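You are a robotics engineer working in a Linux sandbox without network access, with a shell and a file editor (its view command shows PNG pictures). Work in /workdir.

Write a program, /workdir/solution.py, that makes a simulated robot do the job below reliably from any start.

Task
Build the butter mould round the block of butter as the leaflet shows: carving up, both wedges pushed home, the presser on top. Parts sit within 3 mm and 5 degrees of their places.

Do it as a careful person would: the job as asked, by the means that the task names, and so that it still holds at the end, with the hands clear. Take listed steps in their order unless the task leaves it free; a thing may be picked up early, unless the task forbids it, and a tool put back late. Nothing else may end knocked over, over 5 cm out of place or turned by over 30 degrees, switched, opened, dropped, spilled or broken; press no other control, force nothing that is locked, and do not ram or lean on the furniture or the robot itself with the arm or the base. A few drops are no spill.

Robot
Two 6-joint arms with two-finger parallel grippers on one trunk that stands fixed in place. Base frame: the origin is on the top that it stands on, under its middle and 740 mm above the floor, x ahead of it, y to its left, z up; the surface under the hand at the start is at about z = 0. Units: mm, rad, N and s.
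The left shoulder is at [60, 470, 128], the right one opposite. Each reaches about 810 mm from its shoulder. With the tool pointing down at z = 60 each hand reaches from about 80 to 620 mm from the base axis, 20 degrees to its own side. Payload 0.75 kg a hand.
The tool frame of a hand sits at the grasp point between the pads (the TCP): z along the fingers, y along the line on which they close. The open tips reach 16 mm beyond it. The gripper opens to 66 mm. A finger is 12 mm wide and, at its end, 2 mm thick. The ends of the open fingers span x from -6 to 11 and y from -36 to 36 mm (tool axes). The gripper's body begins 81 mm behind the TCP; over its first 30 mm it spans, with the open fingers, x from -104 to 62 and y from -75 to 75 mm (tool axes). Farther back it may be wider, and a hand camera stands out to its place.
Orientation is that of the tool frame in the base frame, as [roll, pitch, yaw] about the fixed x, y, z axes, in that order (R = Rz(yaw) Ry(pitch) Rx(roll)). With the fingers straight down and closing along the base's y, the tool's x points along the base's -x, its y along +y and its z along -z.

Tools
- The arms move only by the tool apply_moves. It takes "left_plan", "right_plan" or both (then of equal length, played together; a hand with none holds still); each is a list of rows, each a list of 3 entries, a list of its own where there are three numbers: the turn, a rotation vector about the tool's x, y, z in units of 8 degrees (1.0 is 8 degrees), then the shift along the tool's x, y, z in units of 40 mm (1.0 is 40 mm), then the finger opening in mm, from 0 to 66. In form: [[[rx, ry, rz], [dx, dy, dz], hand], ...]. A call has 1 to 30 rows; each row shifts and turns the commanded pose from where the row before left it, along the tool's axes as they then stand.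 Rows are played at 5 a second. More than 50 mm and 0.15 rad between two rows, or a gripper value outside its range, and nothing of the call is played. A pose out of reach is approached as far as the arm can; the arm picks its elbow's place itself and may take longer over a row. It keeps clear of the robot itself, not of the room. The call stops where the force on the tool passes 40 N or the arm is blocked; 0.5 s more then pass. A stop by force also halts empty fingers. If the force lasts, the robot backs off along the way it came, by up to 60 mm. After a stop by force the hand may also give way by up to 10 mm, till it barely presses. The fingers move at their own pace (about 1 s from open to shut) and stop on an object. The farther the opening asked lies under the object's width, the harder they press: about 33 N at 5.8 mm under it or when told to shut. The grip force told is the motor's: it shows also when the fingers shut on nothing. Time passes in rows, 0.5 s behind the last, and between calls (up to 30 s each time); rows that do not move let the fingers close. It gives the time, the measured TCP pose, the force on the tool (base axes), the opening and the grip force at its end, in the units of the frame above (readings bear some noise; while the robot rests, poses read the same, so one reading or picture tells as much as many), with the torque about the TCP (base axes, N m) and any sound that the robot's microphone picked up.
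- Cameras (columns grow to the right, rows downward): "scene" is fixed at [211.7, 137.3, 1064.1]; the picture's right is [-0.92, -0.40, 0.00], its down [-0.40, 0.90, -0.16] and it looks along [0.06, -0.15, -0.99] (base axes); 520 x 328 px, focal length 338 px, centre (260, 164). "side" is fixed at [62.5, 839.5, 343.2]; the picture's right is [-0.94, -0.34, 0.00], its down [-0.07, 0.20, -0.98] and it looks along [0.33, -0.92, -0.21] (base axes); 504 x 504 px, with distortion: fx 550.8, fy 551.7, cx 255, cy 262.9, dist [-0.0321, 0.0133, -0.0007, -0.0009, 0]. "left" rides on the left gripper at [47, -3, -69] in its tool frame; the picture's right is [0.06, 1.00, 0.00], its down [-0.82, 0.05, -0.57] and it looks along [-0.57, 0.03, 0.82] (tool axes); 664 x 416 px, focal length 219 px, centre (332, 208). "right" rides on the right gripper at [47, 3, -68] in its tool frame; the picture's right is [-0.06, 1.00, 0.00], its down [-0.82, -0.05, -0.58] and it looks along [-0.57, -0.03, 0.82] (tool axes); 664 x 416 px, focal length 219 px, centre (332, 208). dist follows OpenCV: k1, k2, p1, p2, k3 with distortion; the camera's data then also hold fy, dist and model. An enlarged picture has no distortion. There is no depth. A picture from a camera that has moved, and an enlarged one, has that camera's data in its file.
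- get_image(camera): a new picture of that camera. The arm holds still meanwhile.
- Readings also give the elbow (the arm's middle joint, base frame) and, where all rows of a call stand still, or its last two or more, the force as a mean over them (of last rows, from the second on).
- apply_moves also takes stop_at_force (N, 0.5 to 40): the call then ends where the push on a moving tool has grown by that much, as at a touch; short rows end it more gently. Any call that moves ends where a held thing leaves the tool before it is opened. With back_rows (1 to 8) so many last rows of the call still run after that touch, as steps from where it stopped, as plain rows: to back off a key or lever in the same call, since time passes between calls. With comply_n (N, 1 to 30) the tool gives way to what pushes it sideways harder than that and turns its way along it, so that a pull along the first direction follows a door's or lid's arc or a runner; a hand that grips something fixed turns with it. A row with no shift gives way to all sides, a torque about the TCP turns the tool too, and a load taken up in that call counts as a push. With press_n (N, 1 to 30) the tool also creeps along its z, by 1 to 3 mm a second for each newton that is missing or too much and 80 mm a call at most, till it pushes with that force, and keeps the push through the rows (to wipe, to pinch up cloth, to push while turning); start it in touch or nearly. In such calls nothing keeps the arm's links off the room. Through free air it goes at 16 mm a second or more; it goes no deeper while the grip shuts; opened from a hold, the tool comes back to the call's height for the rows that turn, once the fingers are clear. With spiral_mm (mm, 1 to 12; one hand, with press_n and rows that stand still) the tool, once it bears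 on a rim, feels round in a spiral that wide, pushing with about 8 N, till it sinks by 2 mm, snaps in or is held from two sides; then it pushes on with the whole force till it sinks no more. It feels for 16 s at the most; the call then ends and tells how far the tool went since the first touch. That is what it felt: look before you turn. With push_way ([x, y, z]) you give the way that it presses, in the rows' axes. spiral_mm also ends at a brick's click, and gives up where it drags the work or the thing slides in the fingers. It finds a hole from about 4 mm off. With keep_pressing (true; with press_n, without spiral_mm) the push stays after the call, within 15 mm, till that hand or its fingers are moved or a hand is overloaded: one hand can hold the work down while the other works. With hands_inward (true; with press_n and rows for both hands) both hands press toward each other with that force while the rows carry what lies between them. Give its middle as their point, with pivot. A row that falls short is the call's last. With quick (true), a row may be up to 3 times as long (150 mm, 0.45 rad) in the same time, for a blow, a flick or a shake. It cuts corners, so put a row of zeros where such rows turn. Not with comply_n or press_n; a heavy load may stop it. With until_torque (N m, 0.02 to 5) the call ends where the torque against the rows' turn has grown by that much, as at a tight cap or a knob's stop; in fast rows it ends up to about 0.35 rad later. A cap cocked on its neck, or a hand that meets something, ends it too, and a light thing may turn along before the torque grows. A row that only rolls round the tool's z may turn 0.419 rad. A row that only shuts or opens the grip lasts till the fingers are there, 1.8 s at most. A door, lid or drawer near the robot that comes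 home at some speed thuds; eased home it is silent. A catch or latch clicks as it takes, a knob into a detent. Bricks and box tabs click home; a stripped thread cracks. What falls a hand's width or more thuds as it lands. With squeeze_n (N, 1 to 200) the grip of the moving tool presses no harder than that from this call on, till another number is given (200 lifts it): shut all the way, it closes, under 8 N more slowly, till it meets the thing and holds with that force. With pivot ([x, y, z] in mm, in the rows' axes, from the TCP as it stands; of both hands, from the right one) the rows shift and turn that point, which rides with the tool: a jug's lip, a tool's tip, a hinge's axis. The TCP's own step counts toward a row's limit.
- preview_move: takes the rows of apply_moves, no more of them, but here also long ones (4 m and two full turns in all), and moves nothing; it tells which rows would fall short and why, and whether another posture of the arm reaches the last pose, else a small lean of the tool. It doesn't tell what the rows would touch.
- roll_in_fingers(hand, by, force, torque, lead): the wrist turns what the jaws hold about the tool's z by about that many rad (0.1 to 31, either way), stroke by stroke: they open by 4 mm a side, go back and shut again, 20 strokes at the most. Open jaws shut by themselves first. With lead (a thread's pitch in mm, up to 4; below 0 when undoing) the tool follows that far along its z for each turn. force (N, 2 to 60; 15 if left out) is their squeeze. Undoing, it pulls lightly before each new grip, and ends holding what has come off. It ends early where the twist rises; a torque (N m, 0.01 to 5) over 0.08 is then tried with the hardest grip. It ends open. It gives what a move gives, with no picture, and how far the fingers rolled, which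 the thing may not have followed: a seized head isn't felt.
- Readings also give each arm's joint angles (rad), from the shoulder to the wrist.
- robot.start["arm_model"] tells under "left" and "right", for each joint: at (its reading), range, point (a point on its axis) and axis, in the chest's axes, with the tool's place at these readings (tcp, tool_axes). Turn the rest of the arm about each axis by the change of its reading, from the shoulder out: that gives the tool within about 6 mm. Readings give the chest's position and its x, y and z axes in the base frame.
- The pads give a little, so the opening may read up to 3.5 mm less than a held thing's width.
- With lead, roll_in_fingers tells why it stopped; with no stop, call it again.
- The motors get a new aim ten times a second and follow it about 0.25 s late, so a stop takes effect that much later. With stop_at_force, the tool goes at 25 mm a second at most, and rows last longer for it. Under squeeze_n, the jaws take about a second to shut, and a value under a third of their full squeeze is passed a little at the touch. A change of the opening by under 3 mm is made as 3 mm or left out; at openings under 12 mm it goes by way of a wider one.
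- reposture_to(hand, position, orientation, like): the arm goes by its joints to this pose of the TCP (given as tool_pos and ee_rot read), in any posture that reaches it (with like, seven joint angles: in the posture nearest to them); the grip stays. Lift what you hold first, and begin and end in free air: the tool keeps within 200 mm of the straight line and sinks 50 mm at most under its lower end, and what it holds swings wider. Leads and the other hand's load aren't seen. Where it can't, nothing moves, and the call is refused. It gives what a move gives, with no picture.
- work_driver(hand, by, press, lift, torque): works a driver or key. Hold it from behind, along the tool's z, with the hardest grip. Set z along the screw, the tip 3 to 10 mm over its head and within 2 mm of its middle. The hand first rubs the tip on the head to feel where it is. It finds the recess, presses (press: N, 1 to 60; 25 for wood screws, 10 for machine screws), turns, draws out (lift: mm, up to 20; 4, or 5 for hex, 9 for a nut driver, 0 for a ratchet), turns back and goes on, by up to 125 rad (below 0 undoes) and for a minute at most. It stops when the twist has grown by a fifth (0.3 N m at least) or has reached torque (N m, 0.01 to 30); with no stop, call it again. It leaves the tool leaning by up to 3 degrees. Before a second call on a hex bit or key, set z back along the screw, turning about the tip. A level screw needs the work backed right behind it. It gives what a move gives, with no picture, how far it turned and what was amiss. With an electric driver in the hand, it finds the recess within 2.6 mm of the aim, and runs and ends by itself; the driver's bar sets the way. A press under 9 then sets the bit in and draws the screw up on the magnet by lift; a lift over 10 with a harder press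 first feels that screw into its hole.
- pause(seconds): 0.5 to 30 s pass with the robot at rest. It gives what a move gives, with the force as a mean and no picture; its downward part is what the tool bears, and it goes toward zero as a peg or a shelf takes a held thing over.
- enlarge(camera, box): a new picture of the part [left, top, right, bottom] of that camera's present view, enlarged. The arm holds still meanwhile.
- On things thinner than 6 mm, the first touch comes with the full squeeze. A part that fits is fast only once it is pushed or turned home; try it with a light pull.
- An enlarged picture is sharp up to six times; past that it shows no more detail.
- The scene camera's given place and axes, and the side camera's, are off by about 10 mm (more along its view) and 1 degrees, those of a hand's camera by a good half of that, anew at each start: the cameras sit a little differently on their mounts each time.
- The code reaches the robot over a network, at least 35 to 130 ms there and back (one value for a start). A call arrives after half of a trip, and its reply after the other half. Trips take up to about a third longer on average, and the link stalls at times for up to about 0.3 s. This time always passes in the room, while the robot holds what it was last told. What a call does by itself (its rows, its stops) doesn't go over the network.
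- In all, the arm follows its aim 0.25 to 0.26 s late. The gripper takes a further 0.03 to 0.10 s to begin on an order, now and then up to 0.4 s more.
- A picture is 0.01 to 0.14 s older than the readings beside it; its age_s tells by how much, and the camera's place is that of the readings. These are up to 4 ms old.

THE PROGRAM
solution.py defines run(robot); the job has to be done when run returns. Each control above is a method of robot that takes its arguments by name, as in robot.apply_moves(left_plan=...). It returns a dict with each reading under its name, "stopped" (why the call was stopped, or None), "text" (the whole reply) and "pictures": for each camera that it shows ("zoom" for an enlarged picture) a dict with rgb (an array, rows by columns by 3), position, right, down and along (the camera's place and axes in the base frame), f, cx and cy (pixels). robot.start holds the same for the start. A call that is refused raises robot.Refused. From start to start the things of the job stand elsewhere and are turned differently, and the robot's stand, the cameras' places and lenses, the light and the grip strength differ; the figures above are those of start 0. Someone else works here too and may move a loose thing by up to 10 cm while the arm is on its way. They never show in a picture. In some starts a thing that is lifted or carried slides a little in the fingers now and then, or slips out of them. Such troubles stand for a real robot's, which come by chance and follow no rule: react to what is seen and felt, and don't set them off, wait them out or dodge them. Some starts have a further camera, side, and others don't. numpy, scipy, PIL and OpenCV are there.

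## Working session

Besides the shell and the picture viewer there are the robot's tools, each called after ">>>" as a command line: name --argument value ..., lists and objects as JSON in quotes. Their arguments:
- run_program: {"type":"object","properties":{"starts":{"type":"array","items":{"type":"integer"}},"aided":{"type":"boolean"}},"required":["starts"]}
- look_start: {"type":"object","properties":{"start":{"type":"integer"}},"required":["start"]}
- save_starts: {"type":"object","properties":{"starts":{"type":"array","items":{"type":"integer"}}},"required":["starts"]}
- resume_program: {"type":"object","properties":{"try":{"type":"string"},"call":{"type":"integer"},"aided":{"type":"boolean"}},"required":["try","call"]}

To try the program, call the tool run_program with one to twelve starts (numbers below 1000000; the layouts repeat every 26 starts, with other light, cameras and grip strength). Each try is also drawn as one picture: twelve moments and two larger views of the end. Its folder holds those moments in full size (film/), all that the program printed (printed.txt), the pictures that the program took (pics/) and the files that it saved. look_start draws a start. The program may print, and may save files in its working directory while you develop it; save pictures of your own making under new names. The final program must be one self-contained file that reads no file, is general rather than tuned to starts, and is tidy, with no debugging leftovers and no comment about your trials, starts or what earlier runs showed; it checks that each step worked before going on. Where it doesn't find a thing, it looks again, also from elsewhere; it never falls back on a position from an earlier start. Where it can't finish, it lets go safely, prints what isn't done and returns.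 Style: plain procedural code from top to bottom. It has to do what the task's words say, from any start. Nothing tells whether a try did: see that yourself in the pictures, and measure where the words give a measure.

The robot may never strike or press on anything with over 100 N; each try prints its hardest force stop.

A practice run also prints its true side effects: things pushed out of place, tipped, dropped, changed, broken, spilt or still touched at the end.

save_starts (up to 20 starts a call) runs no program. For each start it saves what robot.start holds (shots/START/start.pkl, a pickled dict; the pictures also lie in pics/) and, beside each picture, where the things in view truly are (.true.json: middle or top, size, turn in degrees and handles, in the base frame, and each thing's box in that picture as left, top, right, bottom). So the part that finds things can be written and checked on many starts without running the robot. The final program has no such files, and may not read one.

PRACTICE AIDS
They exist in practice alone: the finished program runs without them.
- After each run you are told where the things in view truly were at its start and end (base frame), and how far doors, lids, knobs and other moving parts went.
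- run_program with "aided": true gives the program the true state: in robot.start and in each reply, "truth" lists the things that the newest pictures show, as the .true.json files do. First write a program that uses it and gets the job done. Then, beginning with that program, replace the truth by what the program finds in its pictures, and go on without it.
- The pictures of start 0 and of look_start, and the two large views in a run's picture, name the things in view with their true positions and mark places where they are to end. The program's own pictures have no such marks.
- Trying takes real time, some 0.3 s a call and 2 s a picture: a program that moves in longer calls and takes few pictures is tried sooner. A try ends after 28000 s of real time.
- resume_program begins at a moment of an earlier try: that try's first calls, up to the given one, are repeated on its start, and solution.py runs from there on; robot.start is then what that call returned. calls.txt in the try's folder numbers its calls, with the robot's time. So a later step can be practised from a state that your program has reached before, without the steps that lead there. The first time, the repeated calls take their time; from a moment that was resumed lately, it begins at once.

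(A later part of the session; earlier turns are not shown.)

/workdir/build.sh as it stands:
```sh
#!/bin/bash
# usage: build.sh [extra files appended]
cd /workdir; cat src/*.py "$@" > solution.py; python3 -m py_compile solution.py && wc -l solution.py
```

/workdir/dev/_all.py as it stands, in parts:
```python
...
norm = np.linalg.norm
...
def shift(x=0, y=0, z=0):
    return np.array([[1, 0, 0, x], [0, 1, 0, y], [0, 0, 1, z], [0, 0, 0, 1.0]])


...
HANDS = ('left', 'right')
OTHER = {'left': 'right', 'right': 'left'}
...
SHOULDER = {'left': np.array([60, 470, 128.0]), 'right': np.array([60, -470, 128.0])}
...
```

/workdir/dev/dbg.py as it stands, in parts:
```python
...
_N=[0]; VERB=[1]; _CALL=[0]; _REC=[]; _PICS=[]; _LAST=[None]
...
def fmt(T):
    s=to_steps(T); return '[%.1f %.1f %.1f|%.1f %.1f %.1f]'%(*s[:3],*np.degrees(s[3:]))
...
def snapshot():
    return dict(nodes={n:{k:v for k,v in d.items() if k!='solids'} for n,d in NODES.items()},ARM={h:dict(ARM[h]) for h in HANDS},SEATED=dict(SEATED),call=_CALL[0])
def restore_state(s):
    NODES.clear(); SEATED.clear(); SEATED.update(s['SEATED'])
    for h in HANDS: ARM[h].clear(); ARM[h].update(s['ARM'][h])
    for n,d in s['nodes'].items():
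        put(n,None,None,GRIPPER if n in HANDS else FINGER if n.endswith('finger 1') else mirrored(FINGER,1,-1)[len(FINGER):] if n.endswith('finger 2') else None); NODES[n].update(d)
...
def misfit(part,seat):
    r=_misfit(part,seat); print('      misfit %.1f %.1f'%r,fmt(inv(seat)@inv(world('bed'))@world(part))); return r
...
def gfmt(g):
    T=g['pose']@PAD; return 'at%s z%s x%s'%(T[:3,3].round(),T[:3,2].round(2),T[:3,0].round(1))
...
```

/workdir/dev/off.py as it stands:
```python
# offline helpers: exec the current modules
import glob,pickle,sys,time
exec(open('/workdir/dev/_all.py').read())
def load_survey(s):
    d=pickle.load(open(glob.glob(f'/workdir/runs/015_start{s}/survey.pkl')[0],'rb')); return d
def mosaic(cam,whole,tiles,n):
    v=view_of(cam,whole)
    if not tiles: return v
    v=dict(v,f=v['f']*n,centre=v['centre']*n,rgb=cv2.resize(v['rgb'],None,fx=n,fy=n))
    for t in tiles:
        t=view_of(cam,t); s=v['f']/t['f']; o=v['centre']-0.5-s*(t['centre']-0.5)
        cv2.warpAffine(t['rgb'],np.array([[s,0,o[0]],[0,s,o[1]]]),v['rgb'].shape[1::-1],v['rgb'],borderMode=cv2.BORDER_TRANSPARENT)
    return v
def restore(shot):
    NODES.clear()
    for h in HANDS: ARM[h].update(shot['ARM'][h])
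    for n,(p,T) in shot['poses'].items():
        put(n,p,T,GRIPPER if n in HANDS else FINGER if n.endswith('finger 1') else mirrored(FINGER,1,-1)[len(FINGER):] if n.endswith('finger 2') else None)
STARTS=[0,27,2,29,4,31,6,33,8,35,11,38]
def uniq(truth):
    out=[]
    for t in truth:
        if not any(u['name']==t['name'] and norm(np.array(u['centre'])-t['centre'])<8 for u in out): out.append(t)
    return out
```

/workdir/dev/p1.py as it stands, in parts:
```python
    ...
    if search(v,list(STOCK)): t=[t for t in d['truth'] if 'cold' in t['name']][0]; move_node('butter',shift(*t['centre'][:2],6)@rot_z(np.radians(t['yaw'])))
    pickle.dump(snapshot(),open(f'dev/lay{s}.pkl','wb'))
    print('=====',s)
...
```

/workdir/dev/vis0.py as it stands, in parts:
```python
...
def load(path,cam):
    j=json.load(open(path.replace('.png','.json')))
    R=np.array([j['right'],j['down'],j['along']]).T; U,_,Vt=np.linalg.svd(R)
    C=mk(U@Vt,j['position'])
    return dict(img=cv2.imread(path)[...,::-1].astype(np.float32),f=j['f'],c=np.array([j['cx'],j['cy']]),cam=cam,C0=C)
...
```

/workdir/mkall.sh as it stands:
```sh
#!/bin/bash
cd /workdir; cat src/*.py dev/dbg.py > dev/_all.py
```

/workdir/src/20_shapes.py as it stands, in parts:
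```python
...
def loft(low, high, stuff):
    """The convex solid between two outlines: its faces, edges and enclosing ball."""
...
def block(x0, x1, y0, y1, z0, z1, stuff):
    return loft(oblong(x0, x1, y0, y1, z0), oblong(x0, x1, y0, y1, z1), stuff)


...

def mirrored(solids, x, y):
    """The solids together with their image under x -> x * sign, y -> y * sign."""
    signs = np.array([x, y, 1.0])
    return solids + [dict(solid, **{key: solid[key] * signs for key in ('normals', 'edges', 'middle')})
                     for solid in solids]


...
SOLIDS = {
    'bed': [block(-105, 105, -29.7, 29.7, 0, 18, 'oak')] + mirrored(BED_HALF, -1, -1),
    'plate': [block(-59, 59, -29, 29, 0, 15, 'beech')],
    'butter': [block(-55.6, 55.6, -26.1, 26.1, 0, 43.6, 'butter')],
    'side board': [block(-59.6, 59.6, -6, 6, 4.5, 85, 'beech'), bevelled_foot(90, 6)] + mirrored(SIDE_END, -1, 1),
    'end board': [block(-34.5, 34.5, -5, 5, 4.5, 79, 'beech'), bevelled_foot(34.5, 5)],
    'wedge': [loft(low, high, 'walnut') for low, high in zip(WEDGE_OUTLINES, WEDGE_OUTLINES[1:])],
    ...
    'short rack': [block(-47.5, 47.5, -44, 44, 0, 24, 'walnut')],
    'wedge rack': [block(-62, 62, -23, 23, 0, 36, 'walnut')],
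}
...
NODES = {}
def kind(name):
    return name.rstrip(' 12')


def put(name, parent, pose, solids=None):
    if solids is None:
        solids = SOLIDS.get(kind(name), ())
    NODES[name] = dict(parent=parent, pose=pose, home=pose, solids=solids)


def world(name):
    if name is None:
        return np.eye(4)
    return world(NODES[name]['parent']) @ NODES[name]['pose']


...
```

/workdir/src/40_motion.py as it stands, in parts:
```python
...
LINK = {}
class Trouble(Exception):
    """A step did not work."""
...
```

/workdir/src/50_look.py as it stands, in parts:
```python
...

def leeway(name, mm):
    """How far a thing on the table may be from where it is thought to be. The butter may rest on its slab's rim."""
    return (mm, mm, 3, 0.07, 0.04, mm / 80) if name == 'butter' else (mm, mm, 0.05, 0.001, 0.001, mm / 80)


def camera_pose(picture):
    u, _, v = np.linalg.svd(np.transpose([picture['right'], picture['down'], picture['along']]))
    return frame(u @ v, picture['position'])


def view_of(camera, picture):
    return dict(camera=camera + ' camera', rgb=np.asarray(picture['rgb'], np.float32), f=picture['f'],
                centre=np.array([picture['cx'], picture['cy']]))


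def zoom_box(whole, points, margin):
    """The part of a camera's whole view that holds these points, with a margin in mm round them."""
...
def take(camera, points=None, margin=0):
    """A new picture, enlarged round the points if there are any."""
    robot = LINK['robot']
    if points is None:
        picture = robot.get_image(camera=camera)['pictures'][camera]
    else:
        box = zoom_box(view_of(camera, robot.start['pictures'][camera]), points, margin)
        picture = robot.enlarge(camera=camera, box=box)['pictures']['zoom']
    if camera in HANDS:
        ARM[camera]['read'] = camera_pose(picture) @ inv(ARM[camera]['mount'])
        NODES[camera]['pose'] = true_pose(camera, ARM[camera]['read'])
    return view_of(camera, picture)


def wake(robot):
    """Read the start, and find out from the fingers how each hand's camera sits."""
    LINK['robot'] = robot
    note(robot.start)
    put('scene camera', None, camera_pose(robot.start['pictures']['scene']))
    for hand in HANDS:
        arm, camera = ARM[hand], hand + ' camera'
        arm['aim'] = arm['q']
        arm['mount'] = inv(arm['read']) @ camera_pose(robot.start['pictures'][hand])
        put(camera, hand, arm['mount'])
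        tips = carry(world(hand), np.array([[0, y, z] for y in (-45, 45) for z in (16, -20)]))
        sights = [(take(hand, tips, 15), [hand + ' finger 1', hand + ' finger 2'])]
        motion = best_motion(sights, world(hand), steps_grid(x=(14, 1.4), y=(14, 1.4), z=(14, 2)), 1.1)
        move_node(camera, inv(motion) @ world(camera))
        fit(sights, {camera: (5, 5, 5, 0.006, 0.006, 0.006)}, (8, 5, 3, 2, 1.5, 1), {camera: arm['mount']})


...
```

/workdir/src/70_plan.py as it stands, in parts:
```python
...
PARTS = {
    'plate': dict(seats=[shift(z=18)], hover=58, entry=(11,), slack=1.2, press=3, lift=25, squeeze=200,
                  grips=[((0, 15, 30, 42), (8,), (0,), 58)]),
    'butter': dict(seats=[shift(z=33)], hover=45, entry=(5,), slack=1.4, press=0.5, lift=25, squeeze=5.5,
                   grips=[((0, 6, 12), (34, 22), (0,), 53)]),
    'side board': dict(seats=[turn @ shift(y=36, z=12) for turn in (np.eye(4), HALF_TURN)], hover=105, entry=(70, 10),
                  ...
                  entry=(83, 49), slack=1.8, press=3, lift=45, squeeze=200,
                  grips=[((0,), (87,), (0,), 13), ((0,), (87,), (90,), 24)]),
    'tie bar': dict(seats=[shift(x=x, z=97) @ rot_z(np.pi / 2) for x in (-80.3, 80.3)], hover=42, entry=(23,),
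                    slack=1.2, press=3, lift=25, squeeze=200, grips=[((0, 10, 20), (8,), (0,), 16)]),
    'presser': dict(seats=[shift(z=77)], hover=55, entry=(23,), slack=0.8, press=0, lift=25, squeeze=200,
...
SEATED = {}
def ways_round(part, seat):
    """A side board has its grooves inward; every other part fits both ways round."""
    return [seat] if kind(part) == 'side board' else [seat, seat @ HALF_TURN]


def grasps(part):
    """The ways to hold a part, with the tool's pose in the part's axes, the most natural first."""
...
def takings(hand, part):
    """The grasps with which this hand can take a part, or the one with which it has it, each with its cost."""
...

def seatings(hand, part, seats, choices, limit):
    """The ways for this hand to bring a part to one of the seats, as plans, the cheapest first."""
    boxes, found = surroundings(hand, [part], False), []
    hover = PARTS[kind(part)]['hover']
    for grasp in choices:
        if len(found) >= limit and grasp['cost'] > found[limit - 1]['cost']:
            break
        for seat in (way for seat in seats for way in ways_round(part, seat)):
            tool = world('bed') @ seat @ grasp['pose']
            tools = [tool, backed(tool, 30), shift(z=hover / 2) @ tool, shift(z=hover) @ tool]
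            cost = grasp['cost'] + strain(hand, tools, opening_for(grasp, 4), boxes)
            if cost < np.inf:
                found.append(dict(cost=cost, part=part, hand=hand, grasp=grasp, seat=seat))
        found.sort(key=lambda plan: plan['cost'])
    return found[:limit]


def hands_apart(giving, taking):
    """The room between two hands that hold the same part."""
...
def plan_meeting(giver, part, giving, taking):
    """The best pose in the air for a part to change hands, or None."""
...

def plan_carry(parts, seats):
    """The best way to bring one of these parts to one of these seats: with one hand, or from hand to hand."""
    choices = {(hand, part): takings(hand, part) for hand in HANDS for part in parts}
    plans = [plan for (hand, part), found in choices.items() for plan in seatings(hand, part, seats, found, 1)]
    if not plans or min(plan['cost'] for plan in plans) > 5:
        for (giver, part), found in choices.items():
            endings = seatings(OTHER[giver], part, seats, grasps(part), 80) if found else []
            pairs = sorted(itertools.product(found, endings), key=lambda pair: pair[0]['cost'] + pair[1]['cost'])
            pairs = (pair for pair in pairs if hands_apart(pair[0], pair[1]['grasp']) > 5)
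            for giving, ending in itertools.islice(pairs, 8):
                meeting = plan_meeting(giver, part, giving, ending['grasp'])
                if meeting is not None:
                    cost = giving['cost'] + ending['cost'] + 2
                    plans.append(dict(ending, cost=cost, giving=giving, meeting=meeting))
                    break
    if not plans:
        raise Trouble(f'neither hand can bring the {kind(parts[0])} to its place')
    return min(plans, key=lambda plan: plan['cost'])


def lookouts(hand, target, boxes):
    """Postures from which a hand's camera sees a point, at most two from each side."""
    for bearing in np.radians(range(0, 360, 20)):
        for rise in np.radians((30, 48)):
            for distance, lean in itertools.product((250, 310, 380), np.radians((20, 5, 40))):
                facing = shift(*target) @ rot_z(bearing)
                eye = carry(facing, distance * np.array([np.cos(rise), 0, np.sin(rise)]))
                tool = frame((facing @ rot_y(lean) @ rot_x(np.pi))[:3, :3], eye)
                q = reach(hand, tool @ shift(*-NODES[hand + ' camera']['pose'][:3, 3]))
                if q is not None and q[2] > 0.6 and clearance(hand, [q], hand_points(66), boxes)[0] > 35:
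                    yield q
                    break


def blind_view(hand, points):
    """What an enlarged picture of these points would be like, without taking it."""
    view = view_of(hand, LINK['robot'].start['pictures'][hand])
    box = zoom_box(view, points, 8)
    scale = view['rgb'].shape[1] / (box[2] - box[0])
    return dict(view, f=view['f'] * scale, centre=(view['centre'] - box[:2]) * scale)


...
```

```bash
cd /workdir && ls runs/016_start10 | head -50; python3 - <<'E'
import json,glob
for s in range(13):
    for f in glob.glob(f'shots/{s}/pics/*scene*.true.json'):
        d=json.load(open(f))
        d=d if isinstance(d,list) else d.get('things',d)
        for t in d:
            if 'cold' in t['name'] or 'slab' in t['name']: print(s,{k:v for k,v in t.items() if k not in('box',)})
E
```

```text
calls.txt
d000.jpg
d001.jpg
d002.jpg
d003.jpg
d004.jpg
d005.jpg
d006.jpg
d007.jpg
d008.jpg
d009.jpg
d010.jpg
d011.jpg
d012.jpg
d013.jpg
d014.jpg
d015.jpg
d016.jpg
d017.jpg
film
film.png
looks.pkl
pics
printed.txt
solution.py
state028.pkl
state074.pkl
0 {'name': 'block of cold butter', 'centre': [175.0, 280.0, 28.0], 'size': [112.0, 53.0, 44.0], 'yaw': -65.0, 'tilt': 0, 'foot_top_z': [6.0, 50.0]}
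0 {'name': 'butter slab', 'centre': [208.0, 283.0, 3.0], 'size': [150.0, 84.0, 6.0], 'yaw': -91.0, 'tilt': 0, 'foot_top_z': [0.0, 6.0]}
1 {'name': 'block of cold butter', 'centre': [216.0, 530.0, 28.0], 'size': [112.0, 53.0, 44.0], 'yaw': -80.0, 'tilt': 0, 'foot_top_z': [6.0, 50.0]}
2 {'name': 'block of cold butter', 'centre': [249.0, 391.0, 28.0], 'size': [112.0, 53.0, 44.0], 'yaw': 46.0, 'tilt': 0, 'foot_top_z': [6.0, 50.0]}
3 {'name': 'block of cold butter', 'centre': [182.0, 284.0, 28.0], 'size': [112.0, 53.0, 44.0], 'yaw': -130.0, 'tilt': 0, 'foot_top_z': [6.0, 50.0]}
3 {'name': 'butter slab', 'centre': [211.0, 287.0, 3.0], 'size': [150.0, 84.0, 6.0], 'yaw': -108.0, 'tilt': 0, 'foot_top_z': [0.0, 6.0]}
4 {'name': 'block of cold butter', 'centre': [252.0, 345.0, 28.0], 'size': [112.0, 53.0, 44.0], 'yaw': -174.0, 'tilt': 0, 'foot_top_z': [6.0, 50.0]}
4 {'name': 'butter slab', 'centre': [283.0, 326.0, 3.0], 'size': [150.0, 84.0, 6.0], 'yaw': -84.0, 'tilt': 0, 'foot_top_z': [0.0, 6.0]}
5 {'name': 'block of cold butter', 'centre': [226.0, 490.0, 28.0], 'size': [112.0, 53.0, 44.0], 'yaw': -132.0, 'tilt': 6, 'foot_top_z': [0.0, 55.0]}
6 {'name': 'block of cold butter', 'centre': [238.0, 418.0, 26.0], 'size': [112.0, 53.0, 44.0], 'yaw': -165.0, 'tilt': 4, 'foot_top_z': [0.0, 52.0]}
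7 {'name': 'block of cold butter', 'centre': [188.0, 318.0, 28.0], 'size': [112.0, 53.0, 44.0], 'yaw': 58.0, 'tilt': 9, 'foot_top_z': [0.0, 55.0]}
7 {'name': 'butter slab', 'centre': [232.0, 302.0, 3.0], 'size': [150.0, 84.0, 6.0], 'yaw': -113.0, 'tilt': 0, 'foot_top_z': [0.0, 6.0]}
8 {'name': 'block of cold butter', 'centre': [297.0, 485.0, 28.0], 'size': [112.0, 53.0, 44.0], 'yaw': -42.0, 'tilt': 0, 'foot_top_z': [6.0, 50.0]}
9 {'name': 'block of cold butter', 'centre': [208.0, 402.0, 26.0], 'size': [112.0, 53.0, 44.0], 'yaw': 101.0, 'tilt': 4, 'foot_top_z': [0.0, 53.0]}
10 {'name': 'block of cold butter', 'centre': [237.0, 425.0, 28.0], 'size': [112.0, 53.0, 44.0], 'yaw': -87.0, 'tilt': 0, 'foot_top_z': [6.0, 50.0]}
10 {'name': 'butter slab', 'centre': [271.0, 417.0, 3.0], 'size': [150.0, 84.0, 6.0], 'yaw': -68.0, 'tilt': 0, 'foot_top_z': [0.0, 6.0]}
11 {'name': 'block of cold butter', 'centre': [231.0, 438.0, 28.0], 'size': [112.0, 53.0, 44.0], 'yaw': 175.0, 'tilt': 5, 'foot_top_z': [0.0, 56.0]}
12 {'name': 'block of cold butter', 'centre': [251.0, 543.0, 27.0], 'size': [112.0, 53.0, 44.0], 'yaw': 106.0, 'tilt': 5, 'foot_top_z': [0.0, 53.0]}
```

View /workdir/runs/016_start10/d017.jpg

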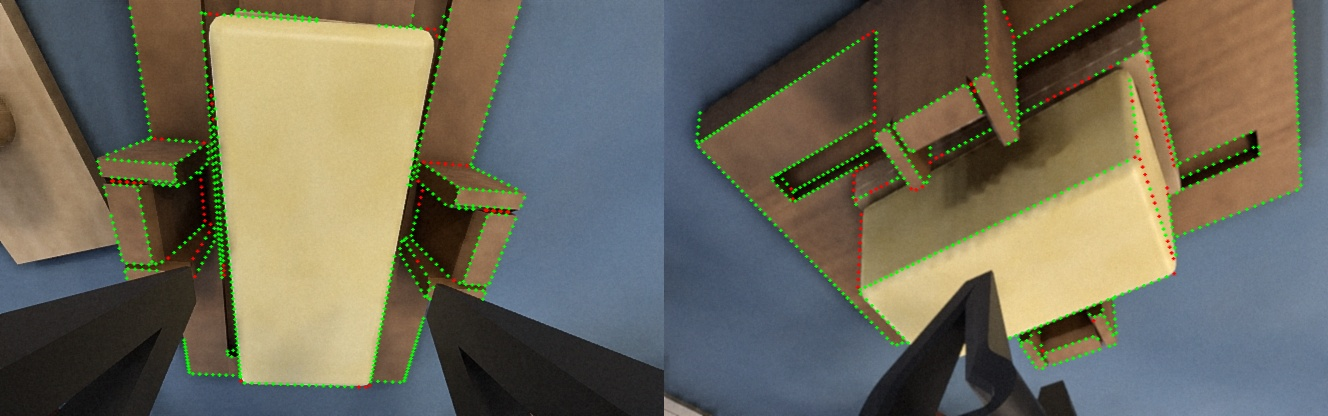

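```bash
cd /workdir && ls runs/016_start10/pics | head -20; cat runs/016_start10/pics/$(ls runs/016_start10/pics | grep json | tail -1); python3 - <<'E'
import pickle
r=pickle.load(open('runs/016_start10/looks.pkl','rb'))
print(r[-1]['pics'], r[-1]['args'])
E
tail -5 runs/016_start10/calls.txt | cut -c1-200; du -sh runs; df -h /workdir | tail -1
```

```text
000_left.json
000_left.png
000_right.json
000_right.png
000_scene.json
000_scene.png
000_side.json
000_side.png
001_zoom.json
001_zoom.png
002_zoom.json
002_zoom.png
007_scene.json
007_scene.png
008_zoom.json
008_zoom.png
009_zoom.json
009_zoom.png
010_zoom.json
010_zoom.png
{"position": [181.9, -142.7, 263.9], "right": [-0.8505, 0.5258, 0.0014], "down": [0.1613, 0.2584, 0.9525], "along": [0.5006, 0.8103, -0.3046], "f": 650.7, "cx": 336.5, "cy": 618.1, "age_s": 0.022}[{'position': array([228.1,  39.5, 181.6]), 'right': array([0.0217, 0.9961, 0.0859]), 'down': array([ 0.7977, -0.0691,  0.5991]), 'along': array([ 0.6027,  0.0555, -0.796 ]), 'f': 354.5, 'cx': 315.0, 'cy': 336.7, 'age_s': 0.031}, {'position': array([ 181.9, -142.7,  263.9]), 'right': array([-0.8505,  0.5258,  0.0014]), 'down': array([0.1613, 0.2584, 0.9525]), 'along': array([ 0.5006,  0.8103, -0.3046]), 'f': 650.7, 'cx': 336.5, 'cy': 618.1, 'age_s': 0.022}] (['left', 'right'], 'butter', 0, 'bed')
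126 177.0 s apply_moves
127 178.2 s apply_moves
128 180.2 s apply_moves
129 180.2 s enlarge
130 180.3 s enlarge
781M	runs
/dev/vda        252G  2.5G   79G   4% /
```

```bash
cd /workdir && cat >> dev/off.py <<'E'
import json
from PIL import Image
class Replay:
    """fake robot that hands out the recorded pictures of one look"""
    def __init__(s,run):
        s.run=f'/workdir/runs/{run}'; s.rec=pickle.load(open(s.run+'/looks.pkl','rb')); s.index={}
        for f in sorted(glob.glob(s.run+'/pics/*.json')):
            if 'true' in f: continue
            d=json.load(open(f))
            if 'position' in d and 'age_s' in d: s.index[s.key(d)]=f[:-4]+'png'
        s.start={'pictures':{}}
        for c in('left','right','scene'):
            d=json.load(open(f'{s.run}/pics/000_{c}.json')); d={k:np.array(v) if isinstance(v,list) else v for k,v in d.items()}
            s.start['pictures'][c]=dict(d,rgb=np.array(Image.open(f'{s.run}/pics/000_{c}.png').convert('RGB')))
    def key(s,d): return tuple(np.round(np.r_[d['position'],d['f'],d['cx'],d['cy'],1000*d['age_s']],1))
    def pic(s,d): return dict(d,rgb=np.array(Image.open(s.index[s.key(d)]).convert('RGB')))
    def enlarge(s,camera,box): return {'pictures':{'zoom':s.pic(s.queue.pop(0))}}
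    def get_image(s,camera): return {'pictures':{camera:s.pic(s.queue.pop(0))}}
    def load(s,n,which='state'):
        r=[x for x in s.rec if x['n']==n][0]; restore_state(r[which]); s.queue=list(r['pics']); LINK['robot']=s; return r['args']
    def look(s,n,which='state'):
        a=s.load(n,which); _N[0]=n; return look(*a)
E
cat > dev/b1.py <<'E'
exec(open('dev/off.py').read())
import os; os.chdir('/tmp')
def rounded(x,y,h,r,stuff):
    ang=np.radians([15,45,75]); k=r/np.cos(np.radians(15))
    def ring(rad,z):
        q=np.c_[x-r+rad*np.cos(ang),y-r+rad*np.sin(ang),np.full(3,z)]
        q=np.r_[q,q[::-1]*(-1,1,1)]; return np.r_[q,q*(-1,-1,1)]
    rings=[ring(k*np.cos(a)/np.cos(np.radians(15)),r-k*np.sin(a)) for a in ang[::-1]]+[ring(k*np.cos(a)/np.cos(np.radians(15)),h-r+k*np.sin(a)) for a in ang]
    return [loft(a,b,stuff) for a,b in zip(rings,rings[1:])]
R=Replay('016_start10')
for r in (0,2,3,4,5):
    if r: SOLIDS['butter']=rounded(56,26.5,44,r,'butter')
    print('r',r)
    for n in (9,11,12,15,17):
        R.look(n)
        if n>11: misfit('butter',shift(z=33))
        if n==17: os.system(f'cp d017.jpg /workdir/b{r}.jpg')
E
./mkall.sh; python3 dev/b1.py
```

```text
r 0
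  look009 c0  0.90 v0.90 l[1.2 -3.9 -1.4|-3.1 0.7 -1.6] go
  look011 c0  0.69 v0.69 go
  look012 c0  0.65 v0.72,0.79 l[-1.8 -2.5 3.5|-3.2 1.4 -1.8] r[-3.0 7.2 6.6|2.9 0.2 -1.2] g[-0.7 0.1 3.3|-0.7 -0.1 -0.0] go
      misfit 4.5 46.6 [0.2 -3.6 45.4|-0.7 -0.8 -0.9]
  look015 c0  0.68 v0.72,0.80 go
      misfit 0.9 4.9 [-0.7 0.3 4.6|-0.1 0.2 -0.1]
  look017 c0  0.84 v0.86,0.85 go
      misfit 2.8 2.5 [-1.2 0.2 -1.6|-1.6 0.2 1.8]
r 2
  look009 c0  0.80 v0.80 l[0.6 -4.9 1.3|-3.6 1.0 -1.5] go
  look011 c0  0.81 v0.81 go
  look012 c0  0.71 v0.72,0.86 l[-1.9 -1.3 1.0|-4.9 0.6 -2.3] r[-2.8 6.3 6.7|2.9 0.2 -0.9] g[-0.2 0.5 -0.1|-0.4 -0.6 -0.6] go
      misfit 5.3 47.4 [-0.2 -4.3 46.3|1.1 0.6 -1.0]
  look015 c0  0.59 v0.80,0.80 go
      misfit 2.6 9.0 [-1.4 1.5 6.7|-1.5 1.7 -0.6]
  look017 c0  0.72 v0.86,0.82 go
      misfit 3.5 1.5 [-1.3 0.9 -1.3|-0.2 -0.1 1.9]
r 3
  look009 c0  0.92 v0.92 l[1.6 -3.9 -1.2|-3.5 0.6 -1.6] go
  look011 c0  0.86 v0.86 go
  look012 c0  0.80 v0.86,0.87 l[-1.9 -2.4 1.3|-4.0 0.7 -2.0] r[-2.9 7.1 6.7|2.9 0.2 -1.1] g[-0.1 0.5 -0.5|-0.5 -0.5 -0.4] go
      misfit 4.2 47.5 [-0.1 -3.4 47.1|0.2 0.3 -0.7]
  look015 c0  0.52 v0.73,0.80 / 0.63 v0.78,0.82 go
      misfit 1.2 10.0 [-1.0 -0.1 7.6|-1.9 1.6 -0.3]
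  look017 c0  0.75 v0.83,0.82 go
      misfit 2.4 1.8 [-1.2 1.3 -0.8|1.3 0.4 0.6]
r 4
  look009 c0  0.95 v0.95 l[1.2 -4.0 -1.8|-3.4 0.7 -1.6] go
  look011 c0  0.91 v0.91 go
  look012 c0  0.86 v0.86,0.88 l[-1.7 -3.1 1.4|-3.3 1.0 -1.8] r[-3.0 7.6 6.7|2.9 0.2 -1.1] g[0.2 0.4 -1.0|-0.4 -0.6 -0.4] go
      misfit 3.2 48.0 [0.1 -2.7 47.7|-0.4 0.1 -0.5]
  look015 c0  0.51 v0.71,0.80 / 0.68 v0.77,0.83 go
      misfit 1.6 10.7 [-1.1 -0.5 8.1|-2.5 1.5 0.5]
  look017 c0  0.91 v0.88,0.87 go
      misfit 3.5 0.4 [-1.4 0.8 -0.3|-0.1 0.0 1.8]
r 5
  look009 c0  0.97 v0.97 l[1.2 -4.0 -2.6|-3.2 0.7 -1.6] go
  look011 c0  0.92 v0.92 go
  look012 c0  0.83 v0.88,0.86 l[-1.6 -4.0 1.6|-2.5 1.2 -1.6] r[-3.1 8.2 6.6|2.9 0.2 -1.2] g[0.6 0.5 -1.3|-0.2 -1.2 0.1] go
      misfit 2.8 48.9 [0.1 -2.0 48.2|-0.9 0.3 -0.8]
  look015 c0  0.53 v0.73,0.78 / 0.80 v0.84,0.84 go
      misfit 1.0 10.6 [-0.9 -0.0 8.7|-2.1 1.0 0.1]
  look017 c0  0.82 v0.89,0.82 go
      misfit 3.6 0.4 [-1.3 1.0 0.4|0.1 -0.0 1.8]
```

View /workdir/b4.jpg

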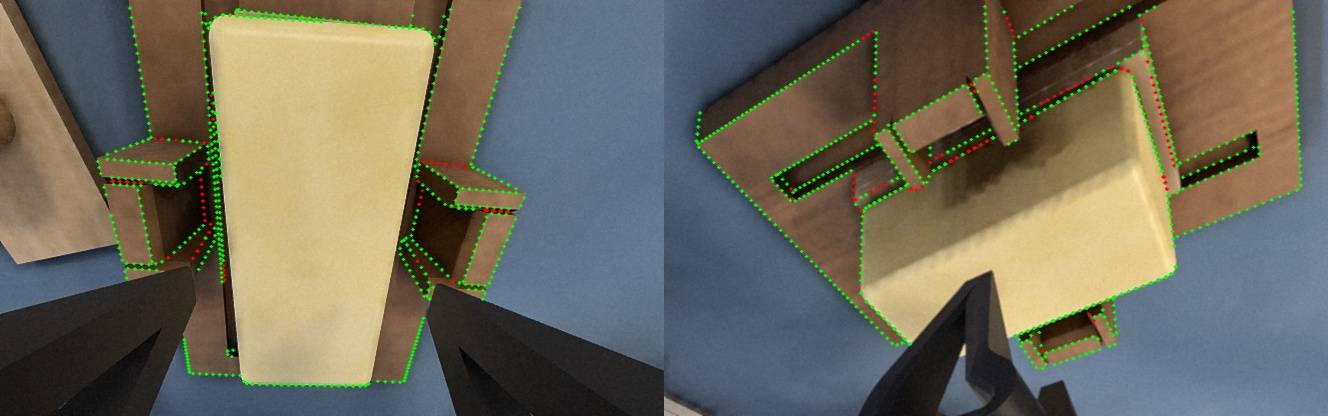

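```bash
cd /workdir && python3 - <<'E'
import re
p='src/20_shapes.py'; s=open(p).read()
s=s.replace('''def mirrored(solids, x, y):''','''def rounded(x, y, height, radius, stuff):
    """A block with all its edges rounded off."""
    arc = np.radians([15, 45, 75])
    out, up = np.array([np.cos(arc), np.sin(arc)]) / np.cos(arc[0])
    rings = []
    for wide, z in zip(np.r_[out[::-1], out], np.r_[radius * (1 - up[::-1]), height - radius * (1 - up)]):
        ring = np.c_[x + radius * (wide * out - 1), y + radius * (wide * up - 1), np.full(3, z)]
        ring = np.r_[ring, ring[::-1] * (-1, 1, 1)]
        rings.append(np.r_[ring, ring * (-1, -1, 1)])
    return [loft(low, high, stuff) for low, high in zip(rings, rings[1:])]


def mirrored(solids, x, y):''')
s=s.replace("[block(-55.6, 55.6, -26.1, 26.1, 0, 43.6, 'butter')]","rounded(56, 26.5, 44, 4.2, 'butter')")
open(p,'w').write(s)
p='src/50_look.py'; s=open(p).read()
s=s.replace("zoom_box(view_of(camera, robot.start['pictures'][camera]), points, margin)","zoom_box(WHOLE[camera], points, margin)")
s=s.replace('''    put('scene camera', None, camera_pose(robot.start['pictures']['scene']))
''','''    WHOLE.update({hand: view_of(hand, robot.start['pictures'][hand]) for hand in HANDS})
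    put('scene camera', None, camera_pose(robot.start['pictures']['scene']))
''')
s=s.replace('''

def leeway(name, mm):''','''# The whole view of each hand's camera.
WHOLE = {}


def leeway(name, mm):''')
open(p,'w').write(s)
p='src/70_plan.py'; s=open(p).read()
s=s.replace("view = view_of(hand, LINK['robot'].start['pictures'][hand])","view = WHOLE[hand]")
s=s.replace("grips=[((0, 10, 20), (8,), (0,), 16)]","grips=[((0, 12, 24, 38), (8,), (0,), 16)]")
open(p,'w').write(s)
p='dev/off.py'; s=open(p).read()
s=s.replace("    def key(s,d)","        WHOLE.update({h:view_of(h,s.start['pictures'][h]) for h in HANDS})\n    def key(s,d)")
open(p,'w').write(s)
E
./mkall.sh; cat > dev/p2.py <<'E'
exec(open('dev/off.py').read())
VERB[0]=0
class R: pass
s=int(sys.argv[1])
restore_state(pickle.load(open(f'dev/lay{s}.pkl','rb')))
print('bed',fmt(world('bed')),'leaflet',fmt(world('leaflet')),'rack',fmt(world('wedge rack')))
for sort in ('plate','butter','side board','end board'):
    for k,seat in enumerate(PARTS[sort]['seats']):
        put(sort if len(PARTS[sort]['seats'])==1 else f'{sort} {k+1}','bed',seat)
for seat in PARTS['wedge']['seats']:
    print('seat',(world('bed')@seat)[:3,3],[norm((world('bed')@seat)[:2,3]-SHOULDER[h][:2]).round() for h in HANDS])
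    for h in HANDS:
        print(h,[ (round(p['cost'],1),gfmt(p['grasp'])) for p in seatings(h,'wedge 1',[seat],grasps('wedge 1'),3)])
for h in HANDS:
    for w in('wedge 1','wedge 2'): print(h,w,[(round(g['cost'],1),gfmt(g)) for g in takings(h,w)][:20])
E
python3 dev/p2.py 38
```

```text
bed [392.3 65.0 0.0|-0.0 0.0 -21.8] leaflet [652.7 86.4 0.0|-0.0 -0.0 -92.3] rack [501.4 -275.8 -0.0|-0.0 -0.0 -56.2]
seat [409.  106.7  19. ] [np.float64(504.0), np.float64(674.0)]
left [(np.float64(0.2), 'at[ 0.  0. 87.] z[ 0.   0.2 -1. ] x[0.  1.  0.2]'), (np.float64(0.2), 'at[ 0.  0. 87.] z[-0.  -0.2 -1. ] x[-0.  -1.   0.2]'), (np.float64(0.2), 'at[ 0.  0. 87.] z[ 0.  -0.2 -1. ] x[ 0.   1.  -0.2]')]
right [(np.float64(2.3), 'at[ 0.  0. 87.] z[ 0.  -0.8 -0.6] x[ 0.   0.6 -0.8]'), (np.float64(2.3), 'at[ 0.  0. 87.] z[ 0.   0.8 -0.6] x[-0.  -0.6 -0.8]'), (np.float64(2.4), 'at[ 0.  0. 87.] z[ 0.   0.8 -0.6] x[0.  0.6 0.8]')]
seat [375.6  23.2  19. ] [np.float64(547.0), np.float64(586.0)]
left [(np.float64(0.7), 'at[ 0.  0. 87.] z[-0.3  0.  -0.9] x[-0.9  0.   0.3]'), (np.float64(0.7), 'at[ 0.  0. 87.] z[ 0.3 -0.  -0.9] x[0.9 0.  0.3]'), (np.float64(0.8), 'at[ 0.  0. 87.] z[-0.3 -0.  -0.9] x[ 0.9  0.  -0.3]')]
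right [(np.float64(0.4), 'at[ 0.  0. 87.] z[ 0.  -0.3 -0.9] x[ 0.   0.9 -0.3]'), (np.float64(0.4), 'at[ 0.  0. 87.] z[-0.   0.3 -0.9] x[-0.  -0.9 -0.3]'), (np.float64(0.7), 'at[ 0.  0. 87.] z[ 0.   0.3 -0.9] x[0.  0.9 0.3]')]
left wedge 1 []
left wedge 2 []
right wedge 1 [(0.0, 'at[ 0.  0. 87.] z[ 0. -0. -1.] x[1. 0. 0.]'), (0.0, 'at[ 0.  0. 87.] z[ 0.  0. -1.] x[-1.  0.  0.]'), (0.0, 'at[ 0.  0. 87.] z[-0.  0. -1.] x[-0. -1.  0.]'), (0.1, 'at[ 0.  0. 87.] z[ 0.2 -0.  -1. ] x[1.  0.  0.2]'), (0.1, 'at[ 0.  0. 87.] z[-0.2 -0.  -1. ] x[ 1.   0.  -0.2]'), (0.1, 'at[ 0.  0. 87.] z[-0.2  0.  -1. ] x[-1.   0.   0.2]'), (0.1, 'at[ 0.  0. 87.] z[ 0.2  0.  -1. ] x[-1.   0.  -0.2]'), (0.1, 'at[ 0.  0. 87.] z[-0.   0.2 -1. ] x[-0.  -1.  -0.2]'), (np.float64(0.2), 'at[ 0.  0. 87.] z[-0.  -0.2 -1. ] x[-0.  -1.   0.2]'), (0.3, 'at[ 0.  0. 87.] z[ 0.3 -0.  -0.9] x[0.9 0.  0.3]'), (0.3, 'at[ 0.  0. 87.] z[-0.3 -0.  -0.9] x[ 0.9  0.  -0.3]'), (0.3, 'at[ 0.  0. 87.] z[-0.3  0.  -0.9] x[-0.9  0.   0.3]'), (0.3, 'at[ 0.  0. 87.] z[ 0.3  0.  -0.9] x[-0.9  0.  -0.3]'), (0.3, 'at[ 0.  0. 87.] z[-0.   0.3 -0.9] x[-0.  -0.9 -0.3]'), (0.7, 'at[ 0.  0. 87.] z[ 0.5 -0.  -0.9] x[0.9 0.  0.5]'), (0.7, 'at[ 0.  0. 87.] z[-0.5 -0.  -0.9] x[ 0.9  0.  -0.5]'), (0.7, 'at[ 0.  0. 87.] z[-0.5  0.  -0.9] x[-0.9  0.   0.5]'), (0.7, 'at[ 0.  0. 87.] z[ 0.5  0.  -0.9] x[-0.9  0.  -0.5]'), (0.7, 'at[ 0.  0. 87.] z[-0.   0.5 -0.9] x[-0.  -0.9 -0.5]'), (1.3, 'at[ 0.  0. 87.] z[ 0.6 -0.  -0.8] x[0.8 0.  0.6]')]
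right wedge 2 [(0.0, 'at[ 0.  0. 87.] z[ 0. -0. -1.] x[1. 0. 0.]'), (0.0, 'at[ 0.  0. 87.] z[ 0.  0. -1.] x[-1.  0.  0.]'), (0.0, 'at[ 0.  0. 87.] z[-0.  0. -1.] x[-0. -1.  0.]'), (0.1, 'at[ 0.  0. 87.] z[ 0.2 -0.  -1. ] x[1.  0.  0.2]'), (0.1, 'at[ 0.  0. 87.] z[-0.2 -0.  -1. ] x[ 1.   0.  -0.2]'), (0.1, 'at[ 0.  0. 87.] z[-0.2  0.  -1. ] x[-1.   0.   0.2]'), (0.1, 'at[ 0.  0. 87.] z[ 0.2  0.  -1. ] x[-1.   0.  -0.2]'), (0.1, 'at[ 0.  0. 87.] z[-0.   0.2 -1. ] x[-0.  -1.  -0.2]'), (np.float64(0.2), 'at[ 0.  0. 87.] z[ 0.   0.2 -1. ] x[0.  1.  0.2]'), (np.float64(0.3), 'at[ 0.  0. 87.] z[ 0. -0. -1.] x[0. 1. 0.]'), (0.3, 'at[ 0.  0. 87.] z[ 0.3 -0.  -0.9] x[0.9 0.  0.3]'), (0.3, 'at[ 0.  0. 87.] z[-0.3 -0.  -0.9] x[ 0.9  0.  -0.3]'), (0.3, 'at[ 0.  0. 87.] z[-0.3  0.  -0.9] x[-0.9  0.   0.3]'), (0.3, 'at[ 0.  0. 87.] z[ 0.3  0.  -0.9] x[-0.9  0.  -0.3]'), (0.3, 'at[ 0.  0. 87.] z[ 0.   0.3 -0.9] x[0.  0.9 0.3]'), (0.3, 'at[ 0.  0. 87.] z[-0.   0.3 -0.9] x[-0.  -0.9 -0.3]'), (np.float64(0.5), 'at[ 0.  0. 87.] z[-0.  -0.2 -1. ] x[-0.  -1.   0.2]'), (np.float64(0.7), 'at[ 0.  0. 87.] z[ 0.  -0.2 -1. ] x[ 0.   1.  -0.2]'), (0.7, 'at[ 0.  0. 87.] z[ 0.5 -0.  -0.9] x[0.9 0.  0.5]'), (0.7, 'at[ 0.  0. 87.] z[ 0.5  0.  -0.9] x[-0.9  0.  -0.5]')]
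```

```bash
cd /workdir && python3 - <<'E'
p='src/70_plan.py'; s=open(p).read()
s=s.replace("grips=[((0,), (87,), (0,), 13), ((0,), (87,), (90,), 24)]","grips=[((0,), (87, 58), (0,), 13), ((0,), (87, 50), (90,), 24)]")
old=s[s.index('def plan_carry(parts, seats):'):s.index('def lookouts(')]
new='''def plan_handover(giver, part, seat, choices):
    """The best way for one hand to take a part and for the other one to bring it to a seat, or None."""
    endings = seatings(OTHER[giver], part, seat, grasps(part), 80) if choices else []
    pairs = sorted(itertools.product(choices, endings), key=lambda pair: pair[0]['cost'] + pair[1]['cost'])
    for giving, ending in itertools.islice((pair for pair in pairs if hands_apart(pair[0], pair[1]['grasp']) > 5), 8):
        meeting = plan_meeting(giver, part, giving, ending['grasp'])
        if meeting is not None:
            return dict(ending, cost=giving['cost'] + ending['cost'] + 2, giving=giving, meeting=meeting)
    return None


def plan_carry(parts, seats):
    """The best way to bring one of these parts to the hardest of these seats, with one hand or with both."""
    choices = {(hand, part): takings(hand, part) for hand in HANDS for part in parts}
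    best = []
    for seat in seats:
        plans = [plan for (hand, part), found in choices.items() for plan in seatings(hand, part, seat, found, 1)]
        if not plans or min(plan['cost'] for plan in plans) > 5:
            plans += filter(None, (plan_handover(hand, part, seat, found) for (hand, part), found in choices.items()))
        if plans:
            best.append(min(plans, key=lambda plan: plan['cost']))
    if not best:
        raise Trouble(f'neither hand can bring the {kind(parts[0])} to its place')
    return max(best, key=lambda plan: plan['cost'])


'''
s=s.replace(old,new)
s=s.replace('''def seatings(hand, part, seats, choices, limit):
    """The ways for this hand to bring a part to one of the seats, as plans, the cheapest first."""''','''def seatings(hand, part, seat, choices, limit):
    """The ways for this hand to bring a part to a seat, as plans, the cheapest first."""''')
s=s.replace('''        for seat in (way for seat in seats for way in ways_round(part, seat)):
            tool = world('bed') @ seat @ grasp['pose']''','''        for way in ways_round(part, seat):
            tool = world('bed') @ way @ grasp['pose']''')
s=s.replace("grasp=grasp, seat=seat))","grasp=grasp, seat=way))")
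open(p,'w').write(s)
p='dev/dbg.py'; s=open(p).read()
s=s.replace("return dict(nodes=","return dict(WHOLE={h:dict(v,rgb=v['rgb'].shape,marks=None) for h,v in WHOLE.items()},nodes=")
s=s.replace("    NODES.clear(); SEATED.clear();","    WHOLE.update({h:dict(v,rgb=np.zeros(v['rgb'],np.float32)) for h,v in s.get('WHOLE',{}).items()})\n    NODES.clear(); SEATED.clear();")
open(p,'w').write(s)
E
./mkall.sh; cat > dev/p1.py <<'E'
exec(open('dev/off.py').read())
VERB[0]=0
for s in STARTS[int(sys.argv[1])::2]:
    restore_state(pickle.load(open(f'dev/lay{s}.pkl','rb')))
    print('=====',s)
    for sort,how in PARTS.items():
        for _ in how['seats']:
            parts = [name for name in NODES if kind(name) == sort and name not in SEATED]
            seats = [seat for seat in PARTS[sort]['seats'] if all(norm(seat[:3, 3] - taken[:3, 3]) > 1 for taken in SEATED.values())]
            try: p=plan_carry(parts,seats)
            except Trouble as e: print('TROUBLE',e); p=dict(part=parts[0],seat=seats[0])
            put(p['part'],'bed',p['seat']); SEATED[p['part']]=p['seat']
E
(python3 dev/p1.py 0 > /tmp/p0.txt 2>&1 & python3 dev/p1.py 1 > /tmp/p1.txt 2>&1; wait); cat /tmp/p0.txt /tmp/p1.txt | sed 's/PLAN c0 //; s/  */ /g' | awk '/=====|TROUBLE|FROM|Error/ || ($4+0>2) || ($3+0>2 && $2!~/^[12]$/)|| ($5+0>2)' | cut -c1-190
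```

```text
===== 0
===== 2
===== 4
side board 1 right 5.1 at[44. 0. 72.] z[-0.3 0. -0.9] x[-0.9 0. 0.3] FROM at[-22. 0. 72.] z[ 0.5 0. -0.9] x[-0.9 0. -0.5] [200.0 0.0 170.0|-0.0 -0.0 -90.0] 21s
===== 6
===== 8
end board 2 left 4.7 at[ 0. 0. 68.] z[ 0.5 0. -0.9] x[-0.9 0. -0.5] FROM at[22. 0. 68.] z[-0.5 0. -0.9] x[-0.9 0. 0.5] [200.0 0.0 110.0|-0.0 -0.0 -120.0] 22s
===== 11
end board 1 left 4.1 at[22. 0. 68.] z[ 0.6 0. -0.8] x[-0.8 0. -0.6] 1s
tie bar 1 left 4.7 at[-12. 0. 8.] z[ 0.3 -0. -0.9] x[0.9 0. 0.3] FROM at[24. 0. 8.] z[-0.6 0. -0.8] x[-0.8 0. 0.6] [200.0 -90.0 110.0|-0.0 -0.0 -90.0] 41s
===== 27
end board 1 left 2.8 at[22. 0. 68.] z[ 0.6 0. -0.8] x[-0.8 0. -0.6] 3s
wedge 1 right 3.3 at[ 0. 0. 87.] z[ 0. 0.8 -0.6] x[0. 0.6 0.8] 1s
===== 29
side board 1 right 6.7 at[-44. 0. 72.] z[ 0.3 -0. -0.9] x[0.9 0. 0.3] FROM at[44. 0. 72.] z[-0.3 0. -0.9] x[-0.9 0. 0.3] [200.0 0.0 110.0|0.0 0.0 60.0] 24s
side board 2 right 5.0 at[22. 0. 72.] z[-0.3 -0. -0.9] x[ 0.9 0. -0.3] FROM at[-22. 0. 72.] z[ 0.6 -0. -0.8] x[0.8 0. 0.6] [200.0 0.0 110.0|-0.0 -0.0 -150.0] 8s
===== 31
end board 1 left 3.9 at[22. 0. 68.] z[ 0.6 0. -0.8] x[-0.8 0. -0.6] 3s
===== 33
plate right 2.4 at[-42. 0. 8.] z[-0.2 -0. -1. ] x[ 1. 0. -0.2] 2s
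side board 1 right 5.1 at[-44. 0. 72.] z[ 0.3 -0. -0.9] x[0.9 0. 0.3] FROM at[22. 0. 72.] z[-0.5 -0. -0.9] x[ 0.9 0. -0.5] [200.0 0.0 110.0|0.0 0.0 60.0] 24s
side board 2 left 3.5 at[-44. 0. 72.] z[ 0.3 -0. -0.9] x[0.9 0. 0.3] 1s
===== 35
plate left 2.4 at[-30. 0. 8.] z[ 0.3 -0. -0.9] x[0.9 0. 0.3] 2s
side board 1 right 5.1 at[44. 0. 72.] z[-0.3 0. -0.9] x[-0.9 0. 0.3] FROM at[-22. 0. 72.] z[ 0.5 0. -0.9] x[-0.9 0. -0.5] [200.0 0.0 110.0|-0.0 -0.0 -120.0] 13s
side board 2 left 2.5 at[-22. 0. 72.] z[ 0.3 -0. -0.9] x[0.9 0. 0.3] 1s
===== 38
end board 1 right 2.9 at[-22. 0. 68.] z[-0.6 -0. -0.8] x[ 0.8 0. -0.6] 1s
wedge 1 left 6.2 at[ 0. 0. 87.] z[-0.3 0. -0.9] x[-0.9 0. 0.3] FROM at[ 0. 0. 58.] z[ 0.8 -0. -0.6] x[0.6 0. 0.8] [200.0 0.0 110.0|0.0 0.0 150.0] 15s
```

```bash
cd /workdir && ./build.sh dev/dbg.py
```

```text
1645 solution.py
```

>>> run_program --starts '[10]' --aided true

```text
start 10: the program crashed; ended at 614 s after 424 calls; force stops 0; side effects: none; picture: runs/017_start10/film.png
truly, at the start (base frame, mm): butter mould bed middle [269.0, 44.0, 32.0], turned -7.0 degrees; carved wheat plate middle [263.0, 202.0, 8.0], turned -21.0 degrees; block of cold butter middle [237.0, 425.0, 28.0], turned -87.0 degrees; grooved side board middle [427.0, 263.0, 61.0], turned -83.0 degrees; grooved side board middle [478.0, 269.0, 61.0], turned -83.0 degrees; end board middle [441.0, -111.0, 48.0], turned -23.0 degrees; end board middle [489.0, -131.0, 48.0], turned -23.0 degrees; wedge middle [341.0, -217.0, 57.0], turned -93.0 degrees; tie bar middle [103.0, -186.0, 8.0], turned -67.0 degrees; wedge middle [338.0, -279.0, 57.0], turned -93.0 degrees; tie bar middle [191.0, -335.0, 8.0], turned -92.0 degrees; presser middle [231.0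, -86.0, 30.0], turned 9.0 degrees; long drying block middle [452.0, 266.0, 12.0], turned -83.0 degrees; wedge block middle [339.0, -248.0, 18.0], turned -93.0 degrees; short drying block middle [465.0, -121.0, 12.0], turned -113.0 degrees; butter slab middle [271.0, 417.0, 3.0], turned -68.0 degrees
truly, at the end (base frame, mm): butter mould bed middle [269.0, 45.0, 32.0], turned -7.0 degrees; carved wheat plate middle [268.0, 45.0, 26.0], turned 174.0 degrees; block of cold butter middle [268.0, 43.0, 55.0], turned 174.0 degrees; grooved side board middle [265.0, 9.0, 65.0], turned 173.0 degrees; grooved side board middle [273.0, 80.0, 65.0], turned -7.0 degrees; end board middle [334.0, 37.0, 58.0], turned -7.0 degrees; end board middle [204.0, 52.0, 58.0], turned -7.0 degrees; wedge middle [275.0, 92.0, 67.0], turned 173.0 degrees; tie bar middle [103.0, -186.0, 8.0], turned -67.0 degrees; wedge middle [337.0, -279.0, 57.0], turned -93.0 degrees; tie bar middle [191.0, -335.0, 8.0], turned -92.0 degrees; presser middle [231.0, -86.0, 30.0], turned 9.0 degrees; wedge block middle [339.0, -249.0, 18.0], turned -93.0 degrees; short drying block middle [463.0, -121.0, 12.0], turned -112.0 degrees; butter slab middle [271.0, 417.0, 3.0], turned -68.0 degrees; long drying block middle [451.0, 266.0, 12.0], turned -83.0 degrees
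0.1]
  look059 c357  0.73 v0.82,0.89 go 0.6
      misfit 1.9 0.8 [-1.7 0.8 0.6|0.1 0.3 0.0]
  look060 c360  0.76 v0.85,0.89 go 0.4
      misfit 2.1 0.7 [-2.0 0.8 0.6|0.1 0.3 0.0]
  look061 c363  0.72 v0.82,0.89 go 0.6
      misfit 2.0 0.1 [-1.8 0.9 -0.1|0.2 0.3 0.0]
  look062 c366  0.69 v0.85,0.87 go 1.5
      misfit 2.2 2.2 [-2.0 0.8 2.0|-0.2 0.3 0.5]
  look063 c374  0.72 v0.84,0.89 go 2.2 2.2 1.6 1.6 1.5 1.6
      misfit 2.6 0.7 [-2.2 1.4 0.6|-0.1 -0.1 0.0]
  look064 c382  0.72 v0.85,0.89 go 1.7 1.9 1.7 3.2 2.4 2.4
      misfit 3.1 0.9 [-2.8 1.4 0.8|-0.0 -0.1 -0.2]
  look065 c389  0.69 v0.81,0.89 go 2.2 2.2 2.2 1.7 1.0
      misfit 2.5 1.8 [-2.1 -1.1 1.7|-0.5 0.4 0.1]
  look066 c392  0.70 v0.84,0.88 go 1.2
      misfit 1.8 0.8 [-1.2 1.3 0.7|0.3 0.2 -0.1]
    WIGGLE [ 3.3  6.9 -0.5]
  look067 c401  0.62 v0.84,0.88 go 0.3 2.1 4.1 4.6 1.6 3.0
      misfit 1.5 0.3 [-1.0 1.1 0.2|0.7 -0.1 0.2]
  look068 c405  0.62 v0.85,0.88 go 4.8
      misfit 1.9 1.7 [-1.1 1.4 -1.7|1.2 -0.0 0.1]
   force [-1.3 -1.4  6.8] [1.3 0.  5.1]
  look069 c409  0.64 v0.85,0.87 go 8.6
      misfit 3.4 1.4 [-1.6 2.9 -1.3|2.3 0.3 -0.1]
   force [-1.7 -2.9  9.8] [1.3 0.9 9.1]
  look070 c413  0.66 v0.87,0.88 go 12.6
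      misfit 2.5 1.7 [-1.2 2.1 -1.6|1.8 0.1 -0.0]
   force [-1.2 -2.1 12.5] [ 1.3  1.7 12.7]
  look071 c419  0.64 v0.89,0.87 go 1.4 2.0
      misfit 2.9 1.7 [-1.3 2.5 -1.5|2.0 0.3 0.1]
PLAN c419 wedge 2 right 0.2 at[ 0.  0. 87.] z[ 0.   0.2 -1. ] x[0.  1.  0.2] 1s
  look072 c424 FAILED 0.34 v0.56 / 0.34 v0.57 / 0.34 v0.57 r[-9.6 2.1 4.8|2.0 -0.2 -2.3] go
real 509 s, cpu 97 s
Traceback (most recent call last):
  File "solution.py", line 1643, in run
    try: _run(_Robot(robot))
         ~~~~^^^^^^^^^^^^^^^
  File "solution.py", line 1546, in run
    bring(sort)
    ~~~~~^^^^^^
  File "solution.py", line 1531, in bring
    pick_up(OTHER[hand] if 'giving' in plan else hand, part, plan.get('giving', plan['grasp']))
    ~~~~~~~^^^^^^^^^^^^^^^^^^^^^^^^^^^^^^^^^^^^^^^^^^^^^^^^^^^^^^^^^^^^^^^^^^^^^^^^^^^^^^^^^^^^
  File "solution.py", line 1405, in pick_up
    take_hold(hand, part, grasp)
    ~~~~~~~~~^^^^^^^^^^^^^^^^^^^
  File "solution.py", line 1387, in take_hold
    raise Trouble(f'the {kind(part)} is not where it was')
<run_path>.Trouble: the wedge is not where it was
```

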